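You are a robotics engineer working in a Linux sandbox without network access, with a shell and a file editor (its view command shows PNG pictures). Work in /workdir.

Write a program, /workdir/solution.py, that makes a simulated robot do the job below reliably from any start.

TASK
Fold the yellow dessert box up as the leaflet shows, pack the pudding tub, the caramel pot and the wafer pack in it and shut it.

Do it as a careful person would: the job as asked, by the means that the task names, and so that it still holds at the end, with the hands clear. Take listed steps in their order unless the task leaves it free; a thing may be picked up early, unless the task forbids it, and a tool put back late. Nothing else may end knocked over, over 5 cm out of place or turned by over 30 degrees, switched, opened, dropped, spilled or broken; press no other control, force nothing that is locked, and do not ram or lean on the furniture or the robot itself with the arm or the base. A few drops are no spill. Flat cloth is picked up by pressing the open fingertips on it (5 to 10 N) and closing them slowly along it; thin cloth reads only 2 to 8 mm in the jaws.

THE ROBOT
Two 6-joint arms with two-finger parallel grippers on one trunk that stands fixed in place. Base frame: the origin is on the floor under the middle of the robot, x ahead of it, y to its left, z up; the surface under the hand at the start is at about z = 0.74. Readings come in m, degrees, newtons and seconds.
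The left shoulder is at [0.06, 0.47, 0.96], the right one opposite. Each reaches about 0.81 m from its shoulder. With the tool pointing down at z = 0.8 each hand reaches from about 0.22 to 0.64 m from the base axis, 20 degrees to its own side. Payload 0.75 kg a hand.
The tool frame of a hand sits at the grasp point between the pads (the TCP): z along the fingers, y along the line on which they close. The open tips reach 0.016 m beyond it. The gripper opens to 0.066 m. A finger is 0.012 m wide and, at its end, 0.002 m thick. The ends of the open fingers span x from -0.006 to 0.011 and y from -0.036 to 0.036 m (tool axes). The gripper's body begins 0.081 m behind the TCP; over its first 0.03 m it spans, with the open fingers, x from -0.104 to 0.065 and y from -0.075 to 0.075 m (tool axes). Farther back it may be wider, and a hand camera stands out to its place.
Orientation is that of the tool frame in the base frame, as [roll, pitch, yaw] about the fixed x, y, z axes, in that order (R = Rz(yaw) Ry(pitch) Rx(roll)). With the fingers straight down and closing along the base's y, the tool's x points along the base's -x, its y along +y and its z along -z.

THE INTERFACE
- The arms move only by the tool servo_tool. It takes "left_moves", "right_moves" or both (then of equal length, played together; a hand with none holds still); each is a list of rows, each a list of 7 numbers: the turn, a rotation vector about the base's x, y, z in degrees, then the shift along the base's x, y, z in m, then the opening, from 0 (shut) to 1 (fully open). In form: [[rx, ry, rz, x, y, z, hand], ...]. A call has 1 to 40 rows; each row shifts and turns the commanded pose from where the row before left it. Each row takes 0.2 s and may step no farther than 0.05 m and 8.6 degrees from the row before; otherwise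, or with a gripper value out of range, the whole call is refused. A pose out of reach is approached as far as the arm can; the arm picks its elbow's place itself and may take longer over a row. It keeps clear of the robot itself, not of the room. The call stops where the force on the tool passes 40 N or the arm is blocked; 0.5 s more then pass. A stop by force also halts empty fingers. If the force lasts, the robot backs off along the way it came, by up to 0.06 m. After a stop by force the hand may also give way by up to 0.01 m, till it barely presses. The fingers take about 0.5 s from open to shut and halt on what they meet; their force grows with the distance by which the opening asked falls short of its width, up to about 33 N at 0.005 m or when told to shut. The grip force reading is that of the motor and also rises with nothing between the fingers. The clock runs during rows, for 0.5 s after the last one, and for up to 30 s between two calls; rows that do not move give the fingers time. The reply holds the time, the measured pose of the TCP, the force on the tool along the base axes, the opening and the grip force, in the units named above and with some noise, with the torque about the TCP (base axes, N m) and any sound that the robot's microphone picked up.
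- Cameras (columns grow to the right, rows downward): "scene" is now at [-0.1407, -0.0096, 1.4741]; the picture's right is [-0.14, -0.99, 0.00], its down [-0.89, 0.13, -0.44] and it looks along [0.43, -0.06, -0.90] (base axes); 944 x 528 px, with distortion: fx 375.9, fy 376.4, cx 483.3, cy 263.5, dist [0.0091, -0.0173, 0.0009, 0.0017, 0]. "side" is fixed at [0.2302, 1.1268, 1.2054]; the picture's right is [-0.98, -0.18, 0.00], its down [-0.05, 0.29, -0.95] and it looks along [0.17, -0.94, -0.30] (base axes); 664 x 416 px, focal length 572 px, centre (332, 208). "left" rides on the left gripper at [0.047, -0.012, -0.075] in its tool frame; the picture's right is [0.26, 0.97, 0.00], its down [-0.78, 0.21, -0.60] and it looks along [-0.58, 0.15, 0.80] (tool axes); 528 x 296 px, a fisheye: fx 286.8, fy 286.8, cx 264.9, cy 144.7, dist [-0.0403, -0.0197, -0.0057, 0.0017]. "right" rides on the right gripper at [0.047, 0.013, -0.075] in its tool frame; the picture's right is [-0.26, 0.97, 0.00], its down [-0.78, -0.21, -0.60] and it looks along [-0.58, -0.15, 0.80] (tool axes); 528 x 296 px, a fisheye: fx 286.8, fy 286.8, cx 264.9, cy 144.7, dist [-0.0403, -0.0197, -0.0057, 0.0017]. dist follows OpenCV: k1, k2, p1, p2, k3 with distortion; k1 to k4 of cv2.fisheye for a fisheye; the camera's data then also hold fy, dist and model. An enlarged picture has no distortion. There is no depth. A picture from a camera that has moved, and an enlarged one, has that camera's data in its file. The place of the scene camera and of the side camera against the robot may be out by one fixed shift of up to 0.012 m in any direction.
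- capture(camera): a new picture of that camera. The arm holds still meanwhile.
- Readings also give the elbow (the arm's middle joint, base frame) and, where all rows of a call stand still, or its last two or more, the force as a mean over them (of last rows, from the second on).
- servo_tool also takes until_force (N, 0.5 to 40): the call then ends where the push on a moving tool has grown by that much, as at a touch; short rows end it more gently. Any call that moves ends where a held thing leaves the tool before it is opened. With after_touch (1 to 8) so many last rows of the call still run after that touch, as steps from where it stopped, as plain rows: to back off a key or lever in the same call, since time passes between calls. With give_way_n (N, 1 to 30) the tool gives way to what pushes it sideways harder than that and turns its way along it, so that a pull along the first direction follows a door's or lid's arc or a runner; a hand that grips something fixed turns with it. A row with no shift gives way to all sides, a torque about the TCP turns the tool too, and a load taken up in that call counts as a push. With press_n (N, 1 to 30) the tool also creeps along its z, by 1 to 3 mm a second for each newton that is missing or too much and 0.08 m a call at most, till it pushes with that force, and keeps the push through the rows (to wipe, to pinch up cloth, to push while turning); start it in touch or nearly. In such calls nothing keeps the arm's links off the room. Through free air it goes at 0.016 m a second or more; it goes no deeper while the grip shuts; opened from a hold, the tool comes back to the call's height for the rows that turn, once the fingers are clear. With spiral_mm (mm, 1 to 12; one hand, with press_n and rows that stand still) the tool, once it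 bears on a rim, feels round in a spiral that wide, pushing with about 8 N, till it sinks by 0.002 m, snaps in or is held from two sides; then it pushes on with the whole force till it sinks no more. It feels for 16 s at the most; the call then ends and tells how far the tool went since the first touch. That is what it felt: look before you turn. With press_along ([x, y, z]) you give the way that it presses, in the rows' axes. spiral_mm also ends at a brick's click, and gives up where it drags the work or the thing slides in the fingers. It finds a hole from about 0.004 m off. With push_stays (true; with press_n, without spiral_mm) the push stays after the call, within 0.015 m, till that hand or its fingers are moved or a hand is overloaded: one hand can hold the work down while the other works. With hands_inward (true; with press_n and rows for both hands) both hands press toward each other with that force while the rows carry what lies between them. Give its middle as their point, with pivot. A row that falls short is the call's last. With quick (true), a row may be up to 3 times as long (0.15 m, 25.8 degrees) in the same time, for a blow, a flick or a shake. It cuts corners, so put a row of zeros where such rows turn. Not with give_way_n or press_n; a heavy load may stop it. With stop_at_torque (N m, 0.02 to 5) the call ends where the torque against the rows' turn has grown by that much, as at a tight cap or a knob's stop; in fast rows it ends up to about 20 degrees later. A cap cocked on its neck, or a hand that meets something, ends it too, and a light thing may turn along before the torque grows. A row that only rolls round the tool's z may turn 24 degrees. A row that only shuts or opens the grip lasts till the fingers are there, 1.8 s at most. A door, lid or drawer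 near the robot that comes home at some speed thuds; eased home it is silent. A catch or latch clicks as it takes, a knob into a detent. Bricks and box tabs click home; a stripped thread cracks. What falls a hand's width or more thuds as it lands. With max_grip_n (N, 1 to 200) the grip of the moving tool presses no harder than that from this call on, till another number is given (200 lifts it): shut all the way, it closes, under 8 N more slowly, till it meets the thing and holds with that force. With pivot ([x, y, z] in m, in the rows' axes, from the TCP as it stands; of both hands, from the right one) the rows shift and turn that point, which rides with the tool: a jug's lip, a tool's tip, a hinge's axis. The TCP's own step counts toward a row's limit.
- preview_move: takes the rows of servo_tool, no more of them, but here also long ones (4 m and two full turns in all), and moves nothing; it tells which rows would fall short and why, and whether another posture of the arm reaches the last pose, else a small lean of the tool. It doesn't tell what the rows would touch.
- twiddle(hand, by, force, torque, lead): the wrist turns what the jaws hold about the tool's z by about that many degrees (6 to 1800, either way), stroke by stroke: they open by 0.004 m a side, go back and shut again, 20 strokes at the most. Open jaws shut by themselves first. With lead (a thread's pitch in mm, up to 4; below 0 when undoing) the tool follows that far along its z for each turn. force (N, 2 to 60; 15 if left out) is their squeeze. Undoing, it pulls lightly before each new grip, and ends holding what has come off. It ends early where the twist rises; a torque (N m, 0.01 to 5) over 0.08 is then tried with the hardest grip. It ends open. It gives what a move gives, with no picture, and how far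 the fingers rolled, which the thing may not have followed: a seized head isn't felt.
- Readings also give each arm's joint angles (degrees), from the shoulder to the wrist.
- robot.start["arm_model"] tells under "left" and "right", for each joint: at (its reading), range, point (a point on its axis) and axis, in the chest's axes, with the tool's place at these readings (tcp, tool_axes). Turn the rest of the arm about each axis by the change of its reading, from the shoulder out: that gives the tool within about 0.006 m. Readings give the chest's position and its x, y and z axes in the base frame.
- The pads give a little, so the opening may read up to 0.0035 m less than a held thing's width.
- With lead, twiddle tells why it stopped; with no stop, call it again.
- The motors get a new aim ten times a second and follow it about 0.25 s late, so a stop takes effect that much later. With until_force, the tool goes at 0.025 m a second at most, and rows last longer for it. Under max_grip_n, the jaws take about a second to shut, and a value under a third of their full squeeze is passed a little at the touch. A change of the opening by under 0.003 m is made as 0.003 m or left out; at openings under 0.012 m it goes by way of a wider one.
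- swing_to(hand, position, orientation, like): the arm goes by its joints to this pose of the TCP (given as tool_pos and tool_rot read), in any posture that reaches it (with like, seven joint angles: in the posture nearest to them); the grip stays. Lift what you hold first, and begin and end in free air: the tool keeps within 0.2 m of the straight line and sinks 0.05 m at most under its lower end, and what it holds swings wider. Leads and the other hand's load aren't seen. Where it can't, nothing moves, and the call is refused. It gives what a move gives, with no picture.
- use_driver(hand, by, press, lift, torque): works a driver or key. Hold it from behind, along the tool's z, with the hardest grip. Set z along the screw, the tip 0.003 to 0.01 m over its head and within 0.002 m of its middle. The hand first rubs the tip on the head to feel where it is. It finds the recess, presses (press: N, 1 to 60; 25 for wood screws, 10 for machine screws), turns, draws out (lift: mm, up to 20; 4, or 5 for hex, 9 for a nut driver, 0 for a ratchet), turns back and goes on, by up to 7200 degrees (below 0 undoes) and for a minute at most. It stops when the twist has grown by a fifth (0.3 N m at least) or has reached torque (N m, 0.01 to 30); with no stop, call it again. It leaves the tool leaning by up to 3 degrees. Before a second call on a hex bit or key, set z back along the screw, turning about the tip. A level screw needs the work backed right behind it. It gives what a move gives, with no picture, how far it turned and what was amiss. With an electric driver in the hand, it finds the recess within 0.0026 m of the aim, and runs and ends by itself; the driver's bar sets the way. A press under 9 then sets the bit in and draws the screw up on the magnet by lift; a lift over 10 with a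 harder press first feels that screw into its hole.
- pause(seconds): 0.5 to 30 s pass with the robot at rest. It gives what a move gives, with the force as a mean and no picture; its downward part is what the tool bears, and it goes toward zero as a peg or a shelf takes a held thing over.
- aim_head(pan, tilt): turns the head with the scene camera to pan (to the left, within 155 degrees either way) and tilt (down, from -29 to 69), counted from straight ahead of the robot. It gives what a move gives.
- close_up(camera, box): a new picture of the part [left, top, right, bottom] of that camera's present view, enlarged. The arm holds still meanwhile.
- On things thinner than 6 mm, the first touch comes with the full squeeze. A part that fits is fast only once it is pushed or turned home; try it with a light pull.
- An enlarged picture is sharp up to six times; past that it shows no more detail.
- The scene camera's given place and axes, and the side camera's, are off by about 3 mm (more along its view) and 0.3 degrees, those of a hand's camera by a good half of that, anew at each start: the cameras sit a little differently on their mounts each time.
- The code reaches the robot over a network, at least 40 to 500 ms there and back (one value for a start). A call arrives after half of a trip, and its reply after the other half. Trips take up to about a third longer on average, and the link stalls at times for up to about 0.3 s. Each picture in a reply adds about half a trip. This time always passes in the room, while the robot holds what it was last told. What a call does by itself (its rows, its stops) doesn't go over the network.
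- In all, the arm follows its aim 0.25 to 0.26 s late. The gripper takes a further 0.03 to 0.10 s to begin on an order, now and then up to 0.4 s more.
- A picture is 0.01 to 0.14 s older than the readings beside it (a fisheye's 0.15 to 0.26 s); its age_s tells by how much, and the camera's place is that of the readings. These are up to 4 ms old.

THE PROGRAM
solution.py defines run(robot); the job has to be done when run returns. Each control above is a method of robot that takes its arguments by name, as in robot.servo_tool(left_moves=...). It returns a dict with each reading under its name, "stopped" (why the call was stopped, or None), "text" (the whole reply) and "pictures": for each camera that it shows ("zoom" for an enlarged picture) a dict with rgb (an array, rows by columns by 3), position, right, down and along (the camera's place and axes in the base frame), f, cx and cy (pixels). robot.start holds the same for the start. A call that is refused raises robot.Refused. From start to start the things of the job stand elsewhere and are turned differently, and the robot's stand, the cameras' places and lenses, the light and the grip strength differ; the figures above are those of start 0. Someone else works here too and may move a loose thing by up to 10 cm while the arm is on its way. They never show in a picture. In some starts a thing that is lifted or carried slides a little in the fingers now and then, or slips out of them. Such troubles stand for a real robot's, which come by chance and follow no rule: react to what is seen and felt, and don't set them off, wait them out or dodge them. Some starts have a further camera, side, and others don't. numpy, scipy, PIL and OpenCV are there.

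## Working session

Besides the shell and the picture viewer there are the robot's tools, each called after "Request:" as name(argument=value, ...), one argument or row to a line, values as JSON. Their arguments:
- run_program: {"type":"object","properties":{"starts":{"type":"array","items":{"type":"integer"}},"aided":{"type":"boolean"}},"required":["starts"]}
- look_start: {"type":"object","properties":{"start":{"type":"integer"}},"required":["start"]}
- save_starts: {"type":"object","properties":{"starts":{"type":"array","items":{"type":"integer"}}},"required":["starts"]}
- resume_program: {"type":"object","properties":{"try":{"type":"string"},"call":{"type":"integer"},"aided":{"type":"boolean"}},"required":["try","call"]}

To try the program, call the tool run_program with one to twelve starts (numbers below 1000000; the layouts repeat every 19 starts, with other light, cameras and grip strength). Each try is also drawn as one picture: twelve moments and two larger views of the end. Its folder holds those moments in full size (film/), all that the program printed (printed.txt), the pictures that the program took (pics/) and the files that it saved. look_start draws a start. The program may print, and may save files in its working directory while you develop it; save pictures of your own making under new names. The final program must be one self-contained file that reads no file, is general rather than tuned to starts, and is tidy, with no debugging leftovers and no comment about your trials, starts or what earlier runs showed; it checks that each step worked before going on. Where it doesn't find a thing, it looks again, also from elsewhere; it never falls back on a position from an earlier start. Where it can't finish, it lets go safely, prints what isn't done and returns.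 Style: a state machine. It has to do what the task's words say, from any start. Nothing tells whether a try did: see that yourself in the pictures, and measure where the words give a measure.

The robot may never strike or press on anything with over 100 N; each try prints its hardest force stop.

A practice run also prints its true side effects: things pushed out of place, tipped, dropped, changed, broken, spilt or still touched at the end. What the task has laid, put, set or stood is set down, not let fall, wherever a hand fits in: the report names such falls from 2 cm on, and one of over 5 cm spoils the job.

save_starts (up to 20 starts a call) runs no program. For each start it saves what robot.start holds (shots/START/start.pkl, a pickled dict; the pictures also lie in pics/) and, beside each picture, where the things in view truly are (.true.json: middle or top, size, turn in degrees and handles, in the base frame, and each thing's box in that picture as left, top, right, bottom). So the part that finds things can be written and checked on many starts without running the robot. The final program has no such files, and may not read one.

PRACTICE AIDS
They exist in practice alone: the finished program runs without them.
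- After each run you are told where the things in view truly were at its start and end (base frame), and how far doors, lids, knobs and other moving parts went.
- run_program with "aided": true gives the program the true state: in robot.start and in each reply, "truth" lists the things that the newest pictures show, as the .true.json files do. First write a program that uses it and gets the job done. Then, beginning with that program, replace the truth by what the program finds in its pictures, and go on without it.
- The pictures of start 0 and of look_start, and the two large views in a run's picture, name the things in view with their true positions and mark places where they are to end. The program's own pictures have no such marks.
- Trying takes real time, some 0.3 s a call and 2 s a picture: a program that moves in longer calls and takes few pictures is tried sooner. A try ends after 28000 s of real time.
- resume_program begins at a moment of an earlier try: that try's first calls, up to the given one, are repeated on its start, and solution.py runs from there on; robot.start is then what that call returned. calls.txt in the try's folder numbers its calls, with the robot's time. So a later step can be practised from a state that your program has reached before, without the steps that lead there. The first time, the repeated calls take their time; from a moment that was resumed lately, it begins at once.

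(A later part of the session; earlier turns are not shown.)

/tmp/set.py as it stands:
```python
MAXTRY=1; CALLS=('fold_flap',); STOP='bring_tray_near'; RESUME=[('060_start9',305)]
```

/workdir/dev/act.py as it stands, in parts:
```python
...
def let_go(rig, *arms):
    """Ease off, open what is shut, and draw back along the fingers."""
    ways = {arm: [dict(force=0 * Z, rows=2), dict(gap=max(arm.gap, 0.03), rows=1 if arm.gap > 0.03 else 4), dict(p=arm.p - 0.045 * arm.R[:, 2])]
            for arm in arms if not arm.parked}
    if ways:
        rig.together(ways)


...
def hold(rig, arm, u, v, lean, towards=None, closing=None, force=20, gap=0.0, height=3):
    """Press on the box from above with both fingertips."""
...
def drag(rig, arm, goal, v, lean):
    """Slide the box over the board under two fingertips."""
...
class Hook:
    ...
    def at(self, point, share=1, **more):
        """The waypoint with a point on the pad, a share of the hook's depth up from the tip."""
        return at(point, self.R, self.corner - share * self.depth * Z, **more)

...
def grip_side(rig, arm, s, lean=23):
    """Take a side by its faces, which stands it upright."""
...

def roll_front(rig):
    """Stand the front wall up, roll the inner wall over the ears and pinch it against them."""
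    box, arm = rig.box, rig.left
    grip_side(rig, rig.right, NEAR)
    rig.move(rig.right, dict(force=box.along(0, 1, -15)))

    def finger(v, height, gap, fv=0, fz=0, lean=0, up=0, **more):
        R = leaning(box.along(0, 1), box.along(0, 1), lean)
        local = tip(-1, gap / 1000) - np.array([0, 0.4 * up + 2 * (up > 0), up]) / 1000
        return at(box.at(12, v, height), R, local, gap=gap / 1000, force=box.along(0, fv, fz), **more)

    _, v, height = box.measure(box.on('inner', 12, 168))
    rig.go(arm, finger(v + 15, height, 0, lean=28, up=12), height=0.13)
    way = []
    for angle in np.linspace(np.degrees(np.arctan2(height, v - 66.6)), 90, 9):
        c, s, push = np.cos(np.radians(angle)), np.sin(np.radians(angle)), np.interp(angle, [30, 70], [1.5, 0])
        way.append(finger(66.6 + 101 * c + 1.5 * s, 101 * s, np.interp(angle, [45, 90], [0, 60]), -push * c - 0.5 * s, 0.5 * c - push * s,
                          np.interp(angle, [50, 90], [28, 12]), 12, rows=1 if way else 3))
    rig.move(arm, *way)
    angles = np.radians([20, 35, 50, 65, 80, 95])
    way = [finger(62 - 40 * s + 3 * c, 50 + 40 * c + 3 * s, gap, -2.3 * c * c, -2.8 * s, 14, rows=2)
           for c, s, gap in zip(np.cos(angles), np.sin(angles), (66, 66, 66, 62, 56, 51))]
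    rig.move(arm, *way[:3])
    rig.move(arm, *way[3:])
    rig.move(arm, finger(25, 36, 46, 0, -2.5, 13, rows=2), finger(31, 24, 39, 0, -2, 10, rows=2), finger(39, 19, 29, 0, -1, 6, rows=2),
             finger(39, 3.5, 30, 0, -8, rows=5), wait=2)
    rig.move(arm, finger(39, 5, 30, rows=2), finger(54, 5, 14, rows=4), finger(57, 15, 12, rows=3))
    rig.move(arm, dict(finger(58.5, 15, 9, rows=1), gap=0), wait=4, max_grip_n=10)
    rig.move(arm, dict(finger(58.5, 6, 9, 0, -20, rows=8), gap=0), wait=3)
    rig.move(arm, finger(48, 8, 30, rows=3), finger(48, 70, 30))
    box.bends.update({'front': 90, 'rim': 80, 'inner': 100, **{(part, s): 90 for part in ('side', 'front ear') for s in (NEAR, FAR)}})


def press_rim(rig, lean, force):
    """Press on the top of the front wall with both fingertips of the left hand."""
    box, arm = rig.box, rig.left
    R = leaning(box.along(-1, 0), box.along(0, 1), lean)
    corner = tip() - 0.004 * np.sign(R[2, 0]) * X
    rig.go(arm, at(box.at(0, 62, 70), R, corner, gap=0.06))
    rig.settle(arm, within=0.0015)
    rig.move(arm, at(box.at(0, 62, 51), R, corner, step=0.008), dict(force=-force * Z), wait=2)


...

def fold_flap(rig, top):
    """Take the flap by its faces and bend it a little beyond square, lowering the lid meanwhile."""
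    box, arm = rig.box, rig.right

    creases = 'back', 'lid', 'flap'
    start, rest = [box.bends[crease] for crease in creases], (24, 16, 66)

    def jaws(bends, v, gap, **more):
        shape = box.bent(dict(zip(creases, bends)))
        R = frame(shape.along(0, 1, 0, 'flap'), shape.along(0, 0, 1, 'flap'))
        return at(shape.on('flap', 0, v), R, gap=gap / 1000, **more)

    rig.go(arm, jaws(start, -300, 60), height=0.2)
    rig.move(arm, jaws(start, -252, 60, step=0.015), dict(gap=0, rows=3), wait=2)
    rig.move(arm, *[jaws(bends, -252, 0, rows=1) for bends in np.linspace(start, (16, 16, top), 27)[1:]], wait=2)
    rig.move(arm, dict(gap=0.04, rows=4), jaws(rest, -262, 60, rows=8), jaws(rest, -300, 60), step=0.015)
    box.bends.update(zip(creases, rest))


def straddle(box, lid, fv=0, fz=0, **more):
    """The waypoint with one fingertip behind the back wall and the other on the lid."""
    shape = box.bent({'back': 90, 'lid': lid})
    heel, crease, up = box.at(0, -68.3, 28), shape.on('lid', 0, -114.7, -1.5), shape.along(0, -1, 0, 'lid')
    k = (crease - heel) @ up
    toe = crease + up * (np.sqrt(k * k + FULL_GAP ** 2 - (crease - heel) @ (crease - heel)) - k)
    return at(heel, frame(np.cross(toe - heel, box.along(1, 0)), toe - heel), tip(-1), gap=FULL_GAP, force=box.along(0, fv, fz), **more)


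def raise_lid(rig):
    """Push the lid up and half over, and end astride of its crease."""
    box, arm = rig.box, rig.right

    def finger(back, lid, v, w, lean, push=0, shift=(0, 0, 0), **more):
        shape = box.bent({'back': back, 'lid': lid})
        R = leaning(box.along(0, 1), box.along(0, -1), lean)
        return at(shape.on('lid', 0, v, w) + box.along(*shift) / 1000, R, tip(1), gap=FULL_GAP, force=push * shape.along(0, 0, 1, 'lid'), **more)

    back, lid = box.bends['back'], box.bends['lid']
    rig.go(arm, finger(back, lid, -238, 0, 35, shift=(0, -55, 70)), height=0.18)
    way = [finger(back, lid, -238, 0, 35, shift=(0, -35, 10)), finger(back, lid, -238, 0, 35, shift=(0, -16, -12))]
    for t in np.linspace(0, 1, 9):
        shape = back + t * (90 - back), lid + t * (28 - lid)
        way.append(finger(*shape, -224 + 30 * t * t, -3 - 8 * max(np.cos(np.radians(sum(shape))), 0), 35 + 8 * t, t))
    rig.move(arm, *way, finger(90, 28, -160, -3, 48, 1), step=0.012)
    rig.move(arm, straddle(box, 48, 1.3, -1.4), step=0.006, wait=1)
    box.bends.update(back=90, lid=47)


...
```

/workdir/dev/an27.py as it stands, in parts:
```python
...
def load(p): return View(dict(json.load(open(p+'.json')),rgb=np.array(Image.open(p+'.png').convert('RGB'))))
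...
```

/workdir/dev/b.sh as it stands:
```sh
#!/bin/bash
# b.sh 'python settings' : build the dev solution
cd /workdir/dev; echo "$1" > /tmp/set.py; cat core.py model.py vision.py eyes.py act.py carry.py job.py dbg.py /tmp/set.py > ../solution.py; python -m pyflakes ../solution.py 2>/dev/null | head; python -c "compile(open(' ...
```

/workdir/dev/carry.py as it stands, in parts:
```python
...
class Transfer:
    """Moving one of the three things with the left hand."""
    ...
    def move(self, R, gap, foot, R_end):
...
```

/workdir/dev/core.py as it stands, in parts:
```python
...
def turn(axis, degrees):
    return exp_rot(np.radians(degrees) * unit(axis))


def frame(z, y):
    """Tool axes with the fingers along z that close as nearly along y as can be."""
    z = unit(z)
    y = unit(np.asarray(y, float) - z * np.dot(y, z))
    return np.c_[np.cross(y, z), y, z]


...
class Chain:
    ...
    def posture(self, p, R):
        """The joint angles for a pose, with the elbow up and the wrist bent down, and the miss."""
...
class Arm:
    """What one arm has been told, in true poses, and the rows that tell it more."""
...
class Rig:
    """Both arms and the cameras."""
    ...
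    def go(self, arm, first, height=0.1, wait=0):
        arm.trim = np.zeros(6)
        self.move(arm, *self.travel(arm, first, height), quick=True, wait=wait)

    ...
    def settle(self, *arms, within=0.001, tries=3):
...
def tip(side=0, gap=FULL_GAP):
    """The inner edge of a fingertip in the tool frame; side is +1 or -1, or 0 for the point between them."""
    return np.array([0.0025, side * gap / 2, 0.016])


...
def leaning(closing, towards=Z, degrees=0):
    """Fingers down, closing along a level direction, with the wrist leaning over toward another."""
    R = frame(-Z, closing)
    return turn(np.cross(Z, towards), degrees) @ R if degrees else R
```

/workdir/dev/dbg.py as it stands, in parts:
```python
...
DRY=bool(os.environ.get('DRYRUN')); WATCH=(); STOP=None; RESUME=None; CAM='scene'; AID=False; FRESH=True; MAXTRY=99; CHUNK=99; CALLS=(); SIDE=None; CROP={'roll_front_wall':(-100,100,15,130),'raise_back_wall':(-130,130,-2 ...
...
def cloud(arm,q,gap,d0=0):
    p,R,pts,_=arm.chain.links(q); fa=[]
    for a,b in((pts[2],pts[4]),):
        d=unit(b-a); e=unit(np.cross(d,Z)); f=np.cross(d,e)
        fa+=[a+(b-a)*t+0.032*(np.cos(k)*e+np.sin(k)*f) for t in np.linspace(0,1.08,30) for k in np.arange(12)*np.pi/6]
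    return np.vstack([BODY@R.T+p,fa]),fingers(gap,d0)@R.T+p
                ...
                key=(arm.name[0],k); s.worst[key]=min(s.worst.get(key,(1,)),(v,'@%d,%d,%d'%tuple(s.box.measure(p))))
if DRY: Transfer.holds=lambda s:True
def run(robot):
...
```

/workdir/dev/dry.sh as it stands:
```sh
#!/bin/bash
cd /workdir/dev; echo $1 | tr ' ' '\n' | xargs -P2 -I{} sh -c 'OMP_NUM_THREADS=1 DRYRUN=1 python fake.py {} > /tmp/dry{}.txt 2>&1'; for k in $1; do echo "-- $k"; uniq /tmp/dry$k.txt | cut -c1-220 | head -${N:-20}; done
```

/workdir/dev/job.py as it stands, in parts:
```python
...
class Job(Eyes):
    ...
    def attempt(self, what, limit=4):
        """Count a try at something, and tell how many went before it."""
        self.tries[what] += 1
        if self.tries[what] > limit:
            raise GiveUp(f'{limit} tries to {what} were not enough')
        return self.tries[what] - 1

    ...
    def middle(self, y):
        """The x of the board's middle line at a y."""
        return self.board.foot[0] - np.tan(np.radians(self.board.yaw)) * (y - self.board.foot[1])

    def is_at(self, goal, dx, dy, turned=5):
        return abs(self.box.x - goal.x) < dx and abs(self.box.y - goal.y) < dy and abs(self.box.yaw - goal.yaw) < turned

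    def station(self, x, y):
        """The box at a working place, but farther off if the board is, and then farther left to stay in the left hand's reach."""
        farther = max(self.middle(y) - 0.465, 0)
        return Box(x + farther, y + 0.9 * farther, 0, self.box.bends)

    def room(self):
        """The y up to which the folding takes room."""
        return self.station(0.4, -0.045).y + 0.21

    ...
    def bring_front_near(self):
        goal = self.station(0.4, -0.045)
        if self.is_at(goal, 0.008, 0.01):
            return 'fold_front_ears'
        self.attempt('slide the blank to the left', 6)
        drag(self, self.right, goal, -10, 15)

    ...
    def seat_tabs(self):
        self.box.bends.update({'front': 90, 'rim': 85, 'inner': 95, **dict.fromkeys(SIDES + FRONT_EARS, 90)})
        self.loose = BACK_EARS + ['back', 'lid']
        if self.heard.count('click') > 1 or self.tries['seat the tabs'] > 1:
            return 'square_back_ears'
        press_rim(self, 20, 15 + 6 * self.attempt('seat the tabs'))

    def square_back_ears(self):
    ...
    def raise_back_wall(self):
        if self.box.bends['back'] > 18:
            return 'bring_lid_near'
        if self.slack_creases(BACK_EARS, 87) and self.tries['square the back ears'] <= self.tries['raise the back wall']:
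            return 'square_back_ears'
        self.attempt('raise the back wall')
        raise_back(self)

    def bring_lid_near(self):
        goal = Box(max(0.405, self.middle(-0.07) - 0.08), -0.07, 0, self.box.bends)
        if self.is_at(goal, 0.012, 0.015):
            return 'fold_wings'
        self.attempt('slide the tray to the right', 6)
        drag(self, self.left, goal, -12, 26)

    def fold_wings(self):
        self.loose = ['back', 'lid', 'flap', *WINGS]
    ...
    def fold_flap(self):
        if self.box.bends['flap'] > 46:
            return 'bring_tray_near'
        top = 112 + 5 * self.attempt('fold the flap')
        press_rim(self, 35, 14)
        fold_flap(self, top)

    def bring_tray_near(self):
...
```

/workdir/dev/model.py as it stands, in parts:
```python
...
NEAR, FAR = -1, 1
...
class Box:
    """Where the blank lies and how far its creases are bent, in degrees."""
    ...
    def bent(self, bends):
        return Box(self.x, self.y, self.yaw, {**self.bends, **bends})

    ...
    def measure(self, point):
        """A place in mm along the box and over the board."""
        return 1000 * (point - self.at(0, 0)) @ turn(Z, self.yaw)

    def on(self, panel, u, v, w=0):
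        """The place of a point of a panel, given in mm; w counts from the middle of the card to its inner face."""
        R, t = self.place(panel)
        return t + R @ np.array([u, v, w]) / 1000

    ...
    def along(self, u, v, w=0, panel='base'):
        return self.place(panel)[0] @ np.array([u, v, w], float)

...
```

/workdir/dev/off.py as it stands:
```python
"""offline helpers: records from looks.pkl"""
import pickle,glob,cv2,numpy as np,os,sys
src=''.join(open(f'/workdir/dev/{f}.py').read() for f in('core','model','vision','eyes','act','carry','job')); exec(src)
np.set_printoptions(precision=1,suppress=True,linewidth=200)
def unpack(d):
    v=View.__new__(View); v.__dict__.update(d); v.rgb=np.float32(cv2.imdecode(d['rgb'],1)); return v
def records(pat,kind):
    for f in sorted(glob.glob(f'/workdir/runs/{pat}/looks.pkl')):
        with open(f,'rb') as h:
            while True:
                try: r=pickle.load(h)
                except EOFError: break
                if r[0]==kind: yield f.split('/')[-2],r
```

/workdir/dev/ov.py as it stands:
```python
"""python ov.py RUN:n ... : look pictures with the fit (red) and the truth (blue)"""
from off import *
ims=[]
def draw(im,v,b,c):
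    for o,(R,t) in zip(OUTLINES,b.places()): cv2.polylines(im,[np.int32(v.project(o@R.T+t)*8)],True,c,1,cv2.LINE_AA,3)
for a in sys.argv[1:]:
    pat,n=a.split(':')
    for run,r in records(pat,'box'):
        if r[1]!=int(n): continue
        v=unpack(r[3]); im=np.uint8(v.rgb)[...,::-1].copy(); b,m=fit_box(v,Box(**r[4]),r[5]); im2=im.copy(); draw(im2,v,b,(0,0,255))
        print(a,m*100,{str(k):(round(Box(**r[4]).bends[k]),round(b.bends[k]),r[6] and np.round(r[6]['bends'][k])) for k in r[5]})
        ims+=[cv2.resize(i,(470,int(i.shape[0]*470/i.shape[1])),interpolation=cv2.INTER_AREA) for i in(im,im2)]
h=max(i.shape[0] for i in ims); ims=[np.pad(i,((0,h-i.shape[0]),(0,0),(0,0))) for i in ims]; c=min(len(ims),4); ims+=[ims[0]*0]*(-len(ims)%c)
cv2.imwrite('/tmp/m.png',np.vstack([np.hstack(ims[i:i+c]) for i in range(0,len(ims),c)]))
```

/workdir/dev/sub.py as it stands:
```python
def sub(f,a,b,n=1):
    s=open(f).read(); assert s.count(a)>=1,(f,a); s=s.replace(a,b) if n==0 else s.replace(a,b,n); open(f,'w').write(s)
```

View /tmp/m.png

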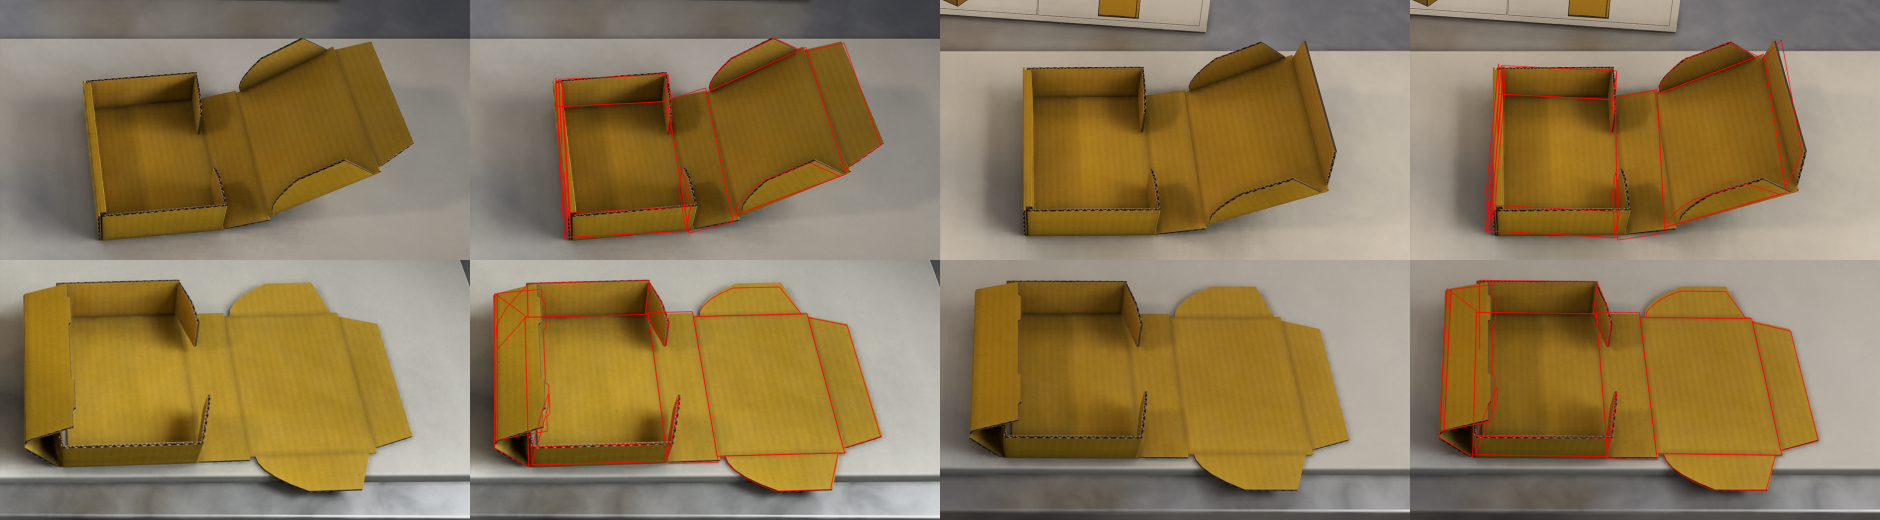

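```bash
cd /workdir/dev
python - <<'E'
from sub import sub
s=open('act.py').read()
a=s.index('def roll_front(rig):'); b=s.index('def press_rim(')
s=s[:a]+'''def roll_front(rig):
    """Stand the front wall up, roll the inner wall over the ears and pinch it against them."""
    box, arm = rig.box, rig.left
    grip_side(rig, rig.right, NEAR)
    rig.move(rig.right, dict(force=box.along(0, 1, -15)))

    def finger(v, height, gap, fv=0, fz=0, lean=0, up=0, side=-1, **more):
        R = leaning(box.along(0, 1), box.along(0, 1), lean)
        local = tip(side, gap / 1000) - np.array([0, 0.4 * up + 2 * (up > 0), up]) / 1000
        return at(box.at(20, v, height), R, local, gap=gap / 1000, force=box.along(0, fv, fz), **more)

    angles = np.radians([20, 35, 50, 65, 80, 95])
    over = [finger(62 - 40 * s + 3 * c, 50 + 40 * c + 3 * s, gap, -2.3 * c * c, -2.8 * s, 14, rows=2)
            for c, s, gap in zip(np.cos(angles), np.sin(angles), (66, 66, 66, 62, 56, 51))]
    if box.bends['rim'] + box.bends['inner'] < 65:
        _, v, height = box.measure(box.on('inner', 0, 168))
        rig.go(arm, finger(v + 15, height, 0, lean=28, up=12), height=0.13)
        way = []
        for angle in np.linspace(np.degrees(np.arctan2(height, v - 66.6)), 90, 9):
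            c, s, push = np.cos(np.radians(angle)), np.sin(np.radians(angle)), np.interp(angle, [30, 70], [1.5, 0])
            way.append(finger(66.6 + 101 * c + 1.5 * s, 101 * s, np.interp(angle, [45, 90], [0, 60]), -push * c - 0.5 * s, 0.5 * c - push * s,
                              np.interp(angle, [50, 90], [28, 12]), 12, rows=1 if way else 3))
        rig.move(arm, *way)
        rig.move(arm, *over[:3])
        rig.move(arm, *over[3:])
    else:
        rig.go(arm, finger(122, 60, 66, lean=42, side=1), height=0.13)
        rig.move(arm, finger(112, 24, 66, lean=42, side=1), finger(92, 24, 66, -1, lean=42, side=1), step=0.012)
        rig.move(arm, finger(80, 32, 62, -2, lean=36, side=1), finger(68, 35, 56, -2, lean=26, side=1), over[-1], step=0.006)
    rig.move(arm, finger(25, 36, 46, 0, -2.5, 13, rows=2), finger(31, 24, 39, 0, -2, 10, rows=2), finger(39, 19, 29, 0, -1, 6, rows=2),
             finger(39, 3.5, 30, 0, -8, rows=5), wait=2)
    rig.move(arm, finger(39, 5, 30, rows=2), finger(54, 5, 14, rows=4), finger(57, 12, 12, rows=3))
    rig.move(arm, dict(finger(58.5, 12, 9, rows=1), gap=0), wait=4, max_grip_n=6)
    box.bends.update({'front': 90, 'rim': 80, 'inner': 100, **{(part, s): 90 for part in ('side', 'front ear') for s in (NEAR, FAR)}})
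    if 0.006 < rig.gap(arm) < 0.013:
        seat_pinched_wall(rig)
    rig.move(arm, finger(48, 12, 30, rows=3), finger(48, 70, 30))


def seat_pinched_wall(rig):
    """While the left hand pinches the front wall, press its rim down with the right hand till the tabs click."""
    box, arm = rig.box, rig.right
    let_go(rig, arm)
    R = leaning(box.along(1, -0.6), box.along(-0.6, -1), 38)
    rig.move(arm, at(box.at(-80, 20, 85), R, gap=0), at(box.at(-66, 61, 68), R), step=0.015)
    rig.settle(arm, within=0.0015)
    rig.move(arm, at(box.at(-66, 61, 52), R, step=0.008))
    for force in 14, 20, 26:
        if rig.heard.count('click') < 2:
            rig.move(arm, dict(force=-force * Z), wait=2)
    rig.move(arm, dict(force=-6 * Z))


'''+s[b:]
a=s.index('def fold_flap(rig'); b=s.index('def straddle(')
s=s[:a]+'''def fold_flap(rig, top):
    """Take the flap by its faces and bend it beyond square. The tray is free to slide and to rock meanwhile."""
    box, arm, start = rig.box, rig.right, rig.box.bends['flap']
    heel, rock = box.at(0, -66.6), max(box.bends['back'] + box.bends['lid'] - 40, 0)

    def jaws(flap, v, gap, **more):
        shape, T = box.bent({'flap': flap}), turn(box.along(1, 0), np.interp(flap, [60, top], [0, rock]))
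        R = T @ frame(shape.along(0, 1, 0, 'flap'), shape.along(0, 0, 1, 'flap'))
        return at(heel + T @ (shape.on('flap', 0, v) - heel), R, gap=gap / 1000, **more)

    rig.go(arm, jaws(start, -300, 60), height=0.2)
    rig.move(arm, jaws(start, -250, 60, step=0.015), dict(gap=0, rows=3), wait=2)
    rig.move(arm, *[jaws(flap, -250, 0, rows=1) for flap in np.linspace(start, top, 28)[1:]], wait=2)
    rig.move(arm, *[jaws(flap, -250, 0, rows=1) for flap in np.linspace(top, 62, 13)[1:]], wait=2)
    rig.move(arm, dict(gap=0.05, rows=4), jaws(62, -300, 50), step=0.015)
    box.bends['flap'] = 60


'''+s[b:]
open('act.py','w').write(s)
sub('act.py','''    rig.move(arm, *way, finger(90, 28, -160, -3, 48, 1), step=0.012)
    rig.move(arm, straddle(box, 48, 1.3, -1.4), step=0.006, wait=1)
''','''    rig.move(arm, *way, step=0.012)
    rig.move(arm, finger(90, 28, -165, -3, 34, 1), finger(90, 28, -146, -3, 36, 1), step=0.008, wait=2)
    behind = straddle(box, 36, 1, -0.6)
    rig.move(arm, dict(behind, p=behind['p'] + box.along(0, -0.008, -0.004)), straddle(box, 48, 1.3, -1.4), step=0.005, wait=2)
''')
sub('act.py',"35 + 8 * t, t))","35, t))")
sub('job.py','''        top = 112 + 5 * self.attempt('fold the flap')
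        press_rim(self, 35, 14)
        fold_flap(self, top)
''','''        fold_flap(self, 112 + 5 * self.attempt('fold the flap'))
''')
E
./b.sh "MAXTRY=2; RESUME=[('060_start3',201),('060_start13',267)]" && N=30 PH=42 ./dry.sh "3 13"
```

```text
-- 3
HIT fold_wings l:FORCE=1@0,-3,16
HIT fold_wings l:FORCE=1@0,-3,16 r:Fl=0@-68,-161,100
HIT fold_wings l:FORCE=1@0,-3,16
HIT fold_wings l:FORCE=1@0,-3,16 r:Fl=0@68,-161,100
HIT bring_tray_near l:T=2@-6,16,16 l:F=2@-8,25,16
HIT shut_lid r:Fl=0@2,-82,125 r:L=0@2,-82,65 l:Fl=1@0,62,70
The box is folded, packed and shut.
done 437 {'seat the tabs': 2, 'fold wing -1': 2, 'fold wing 1': 2}
-- 13
HIT fold_wings l:FORCE=-0@0,-3,16
HIT fold_wings l:FORCE=-0@0,-3,16 r:Fl=0@-68,-161,100
HIT fold_wings l:FORCE=-0@0,-3,16
HIT fold_wings l:FORCE=-0@0,-3,16 r:Fl=0@68,-161,100
HIT bring_tray_near l:T=2@-10,35,16 l:I=1@-6,17,16 l:F=1@-8,26,16
HIT pack l:FORCE=0@44,0,85
HIT pack l:FORCE=1@0,-21,72
HIT pack l:FORCE=3@-11,-22,101
HIT shut_lid r:Fl=0@2,-82,125 r:L=0@2,-85,68 l:Fl=1@0,62,70
The box is folded, packed and shut.
done 491 {'seat the tabs': 2, 'fold wing -1': 2, 'fold wing 1': 2}
```

```bash
cd /workdir/dev && python - <<'E'
from sub import sub
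sub('dbg.py',"if DRY: Transfer.holds=lambda s:True","if DRY: Transfer.holds=lambda s:True; Rig.gap=lambda s,a:max(a.gap,0.009)")
E
./b.sh "MAXTRY=2; STOP='square_back_ears'; RESUME=[('060_start3',201),('060_start13',267)]" && TRACE=roll_front_wall N=3000 PH=42 ./dry.sh "3 13" | grep -v ' l \[' | awk '/HIT|--|done/ || NR%5==0' | tail -32 | cut -c1-150; grep HIT /tmp/dry3.txt
```

```text
-- 3
202 r [ 22.  -2. 121.   9.  55. 105.] slack 245 ph 15 [ -33. -265.  165.]
202 r [ 52.  17. 112.  25.  35. 123.] slack 214 ph 15 [-97. -38. 100.]
203 r [ 53.  27. 112.  33.  26. 114.] slack 217 ph 15 [-95. -31.  34.]
204 r [ 52.  27. 111.  33.  27. 114.] slack 215 ph 17 [-92. -31.  34.]
212 r [ 52.  27. 111.  33.  27. 114.] slack 215 ph 15 [-92. -31.  34.]
213 r [ 52.  19. 115.  30.  27. 122.] slack 228 ph 15 [-91. -38.  79.]
213 r [ 54.  19. 116.  31.  19. 131.] slack 235 ph 15 [-89. -21.  85.]
213 r [ 58.  19. 116.  23.  11. 149.] slack 238 ph 15 [-87.  -4.  91.]
213 r [ 61.  21. 113.  -6.   7. 175.] slack 228 ph 15 [-83.  20.  92.]
217 r [ 61.  30. 106.  -9.   6. 175.] slack 199 ph 16 [-72.  51.  63.]
219 r [ 61.  30. 106.  -9.   6. 175.] slack 199 ph 30 [-72.  51.  63.]
221 r [ 61.  30. 106.  -9.   6. 175.] slack 199 ph 23 [-72.  51.  63.]
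HIT roll_front_wall r:lim=0@-72,50,63 r:wrist=-9@-72,50,63
223 r [ 62.  25. 109.  -9.   7. 175.] slack 211 ph 15 [-79.  39.  81.]
224 r [ 44.  10. 117.  -5.  26. 151.] slack 235 ph 15 [  -9. -113.  129.]
224 r [ 16.  -7. 124.  -1.  56. 110.] slack 256 ph 15 [ -25. -334.  176.]
HIT roll_front_wall r:lim=0@-72,50,63 r:wrist=-9@-72,50,63
done 238 {'seat the tabs': 2}
-- 13
done 281 {'seat the tabs': 2}
HIT roll_front_wall r:lim=0@-72,50,63 r:wrist=-9@-72,50,63
HIT roll_front_wall r:lim=0@-72,50,63 r:wrist=-9@-72,50,63
```

```bash
cd /workdir/dev && cat > an34.py <<'E'
from off import *
exec(open('dbg.py').read().split('class Dev')[0])
st=pickle.load(open('/workdir/shots/3/start.pkl','rb')); L,Rr=Arm(st,'left'),Arm(st,'right'); res={}
for box in Box(0.388,-0.055,0),Box(0.425,-0.025,0):
  for ul in 20,35:
    R=leaning(box.along(0,1)); w=at(box.at(ul,63,12),R); q=L.chain.posture(**w)[0]; O=cKDTree(np.vstack(cloud(L,q,0.03)))
    for u,az,lean,cl in itertools.product((-70,-60),(-40,-20,0,20),(20,25,30,35,40),range(0,360,30)):
        R=leaning(turn(Z,cl)@X,turn(Z,az)@-Y,lean); d=[]
        for h in 51,70:
            w=at(box.at(u,61,h),R); q,m=Rr.chain.posture(**w); d.append(O.query(np.vstack(cloud(Rr,q,0)),distance_upper_bound=0.06)[0].min())
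        ok=m<1e-4 and q[4]>0.4 and abs(q[5])<2.7 and abs(q[3])<1.3
        res.setdefault((ul,u,az,lean,cl),[]).append((min(d)*ok,np.degrees(q).round()))
for ul in 20,35:
  for k in sorted([k for k in res if k[0]==ul],key=lambda k:-min(x[0] for x in res[k])+k[3]*0.0007)[:7]: print(k,[round(x[0]*1000) for x in res[k]],res[k][0][1])
E
python an34.py
```

```text
(20, -70, -40, 30, 180) [23, 23] [ 65.  29.  98. -17.  25. -12.]
(20, -70, -40, 25, 180) [17, 17] [ 64.  31.  93. -11.  33. -18.]
(20, -70, -40, 20, 180) [11, 10] [ 63.  33.  87.  -7.  41. -22.]
(20, -70, -40, 25, 60) [12, 12] [ 63.  30.  93. -11.  32. 101.]
(20, -70, -40, 30, 60) [16, 16] [ 64.  29.  98. -17.  25. 108.]
(20, -70, -40, 20, 60) [9, 9] [63. 32. 88. -7. 40. 97.]
(20, -70, -40, 20, 300) [9, 9] [  63.   32.   89.   -7.   40. -142.]
(35, -70, -40, 30, 180) [33, 33] [ 65.  29.  98. -17.  25. -12.]
(35, -70, -40, 25, 60) [27, 27] [ 63.  30.  93. -11.  32. 101.]
(35, -70, -40, 30, 60) [31, 31] [ 64.  29.  98. -17.  25. 108.]
(35, -70, -40, 30, 210) [31, 31] [ 65.  29.  98. -18.  25. -41.]
(35, -70, -40, 30, 30) [31, 31] [ 64.  29.  99. -17.  24. 138.]
(35, -70, -40, 25, 30) [26, 26] [ 64.  30.  94. -11.  32. 131.]
(35, -70, -40, 25, 210) [26, 26] [ 64.  31.  93. -11.  33. -48.]
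```

```bash
cd /workdir/dev && python - <<'E'
from sub import sub
sub('act.py','''    R = leaning(box.along(1, -0.6), box.along(-0.6, -1), 38)
    rig.move(arm, at(box.at(-80, 20, 85), R, gap=0), at(box.at(-66, 61, 68), R), step=0.015)
    rig.settle(arm, within=0.0015)
    rig.move(arm, at(box.at(-66, 61, 52), R, step=0.008))
''','''    R = leaning(box.along(1, 0.6), box.along(-0.85, -1), 28)
    rig.move(arm, at(box.at(-90, 10, 85), R, gap=0), at(box.at(-70, 62, 68), R), step=0.015)
    rig.settle(arm, within=0.0015)
    rig.move(arm, at(box.at(-70, 62, 52), R, step=0.008))
''')
sub('act.py','box.at(20, v, height), R, local','box.at(32, v, height), R, local')
E
./b.sh "MAXTRY=2; WATCH=('roll_front_wall',); STOP='square_back_ears'; RESUME=[('060_start3',201),('060_start13',267),('060_start9',305)]" && N=30 PH=42 ./dry.sh "3 13"
```

```text
-- 3
HIT roll_front_wall l:hand=2@34,63,85 l:FORCE=-1@34,54,19
HIT roll_front_wall l:FORCE=3@34,63,85 r:hand=6@-80,46,85
The box is folded, packed and shut.
done 238 {'seat the tabs': 2}
-- 13
The box is folded, packed and shut.
done 281 {'seat the tabs': 2}
```

```bash
cd /workdir/dev && python - <<'E'
from sub import sub
sub('act.py','''at(box.at(-90, 10, 85), R, gap=0), at(box.at(-70, 62, 68), R), step=0.015)''','''at(box.at(-104, 10, 80), R, gap=0), at(box.at(-88, 62, 70), R), at(box.at(-72, 62, 64), R), step=0.015)''')
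sub('act.py','box.at(-70, 62, 52)','box.at(-72, 62, 52)')
sub('act.py','box.at(32, v, height), R, local','box.at(28, v, height), R, local')
sub('act.py','rig.move(arm, finger(48, 12, 30, rows=3), finger(48, 70, 30))','rig.move(arm, finger(48, 14, 30, rows=3), finger(48, 24, 30))')
sub('job.py','self.station(0.4, -0.045).y + 0.21','self.station(0.4, -0.022).y + 0.21')
sub('job.py','goal = self.station(0.4, -0.045)','goal = self.station(0.4, -0.022)')
sub('job.py','''            return 'square_back_ears'
        press_rim(self, 20, 15 + 6 * self.attempt('seat the tabs'))
''','''            return 'bring_back_near'
        press_rim(self, 20, 15 + 6 * self.attempt('seat the tabs'))

    def bring_back_near(self):
        goal = Box(max(0.405, self.middle(-0.07) - 0.08), -0.07, 0, self.box.bends)
        if self.is_at(goal, 0.012, 0.015):
            return 'fold_wings' if self.box.bends['back'] > 18 else 'square_back_ears'
        self.attempt('slide the tray to the right', 8)
        drag(self, self.left, goal, -12, 26)
''')
sub('job.py','''    def bring_lid_near(self):
        goal = Box(max(0.405, self.middle(-0.07) - 0.08), -0.07, 0, self.box.bends)
        if self.is_at(goal, 0.012, 0.015):
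            return 'fold_wings'
        self.attempt('slide the tray to the right', 6)
        drag(self, self.left, goal, -12, 26)

''','')
sub('job.py',"return 'bring_lid_near'","return 'bring_back_near'")
E
./b.sh "MAXTRY=2; WATCH=('roll_front_wall',); STOP='bring_back_near'; RESUME=[('060_start3',201),('060_start13',267),('060_start9',305)]" && N=30 PH=42 ./dry.sh "3 13"
```

```text
-- 3
HIT roll_front_wall l:FORCE=1@30,54,19
HIT roll_front_wall r:hand=2@-75,54,65
The box is folded, packed and shut.
done 259 {'seat the tabs': 2}
-- 13
The box is folded, packed and shut.
done 281 {'seat the tabs': 2}
```

```bash
cd /workdir; wc -l dev/*.py | tail -30; cat dev/b.sh dev/dry.sh dev/lg.sh
```

```text
     6 dev/e26.py
    10 dev/e27.py
    15 dev/e28.py
    22 dev/e29.py
     8 dev/e3.py
    13 dev/e30.py
    13 dev/e31.py
    15 dev/e4.py
    19 dev/e5.py
    17 dev/e6.py
    11 dev/e7.py
    20 dev/e8.py
    26 dev/e9.py
   117 dev/eyes.py
    36 dev/fake.py
   281 dev/job.py
    28 dev/kin.py
    78 dev/lib0.py
    12 dev/looks.py
    17 dev/mkset.py
   133 dev/model.py
    12 dev/mont.py
    13 dev/off.py
    14 dev/ov.py
    21 dev/rect.py
     0 dev/snaps.py
     2 dev/sub.py
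    74 dev/vis0.py
   374 dev/vision.py
  4330 total
#!/bin/bash
# b.sh 'python settings' : build the dev solution
cd /workdir/dev; echo "$1" > /tmp/set.py; cat core.py model.py vision.py eyes.py act.py carry.py job.py dbg.py /tmp/set.py > ../solution.py; python -m pyflakes ../solution.py 2>/dev/null | head; python -c "compile(open('../solution.py').read(),'s','exec')"
#!/bin/bash
cd /workdir/dev; echo $1 | tr ' ' '\n' | xargs -P2 -I{} sh -c 'OMP_NUM_THREADS=1 DRYRUN=1 python fake.py {} > /tmp/dry{}.txt 2>&1'; for k in $1; do echo "-- $k"; uniq /tmp/dry$k.txt | cut -c1-220 | head -${N:-20}; done
#!/bin/bash
# lg.sh [n] : logs of the last n runs
cd /workdir/runs; for d in $(ls -d [0-9]* | tail -${1:-1}); do echo "== $d"; grep -v "${SKIP:-zzzz}" $d/log.txt | sed 's/ r@\[-91 -22  20\] e\[[^]]*\] F\[[^]]*\] g[0-9.]*//; s/  */ /g; s/(the readings are.*//' | cut -c1-200; done
```

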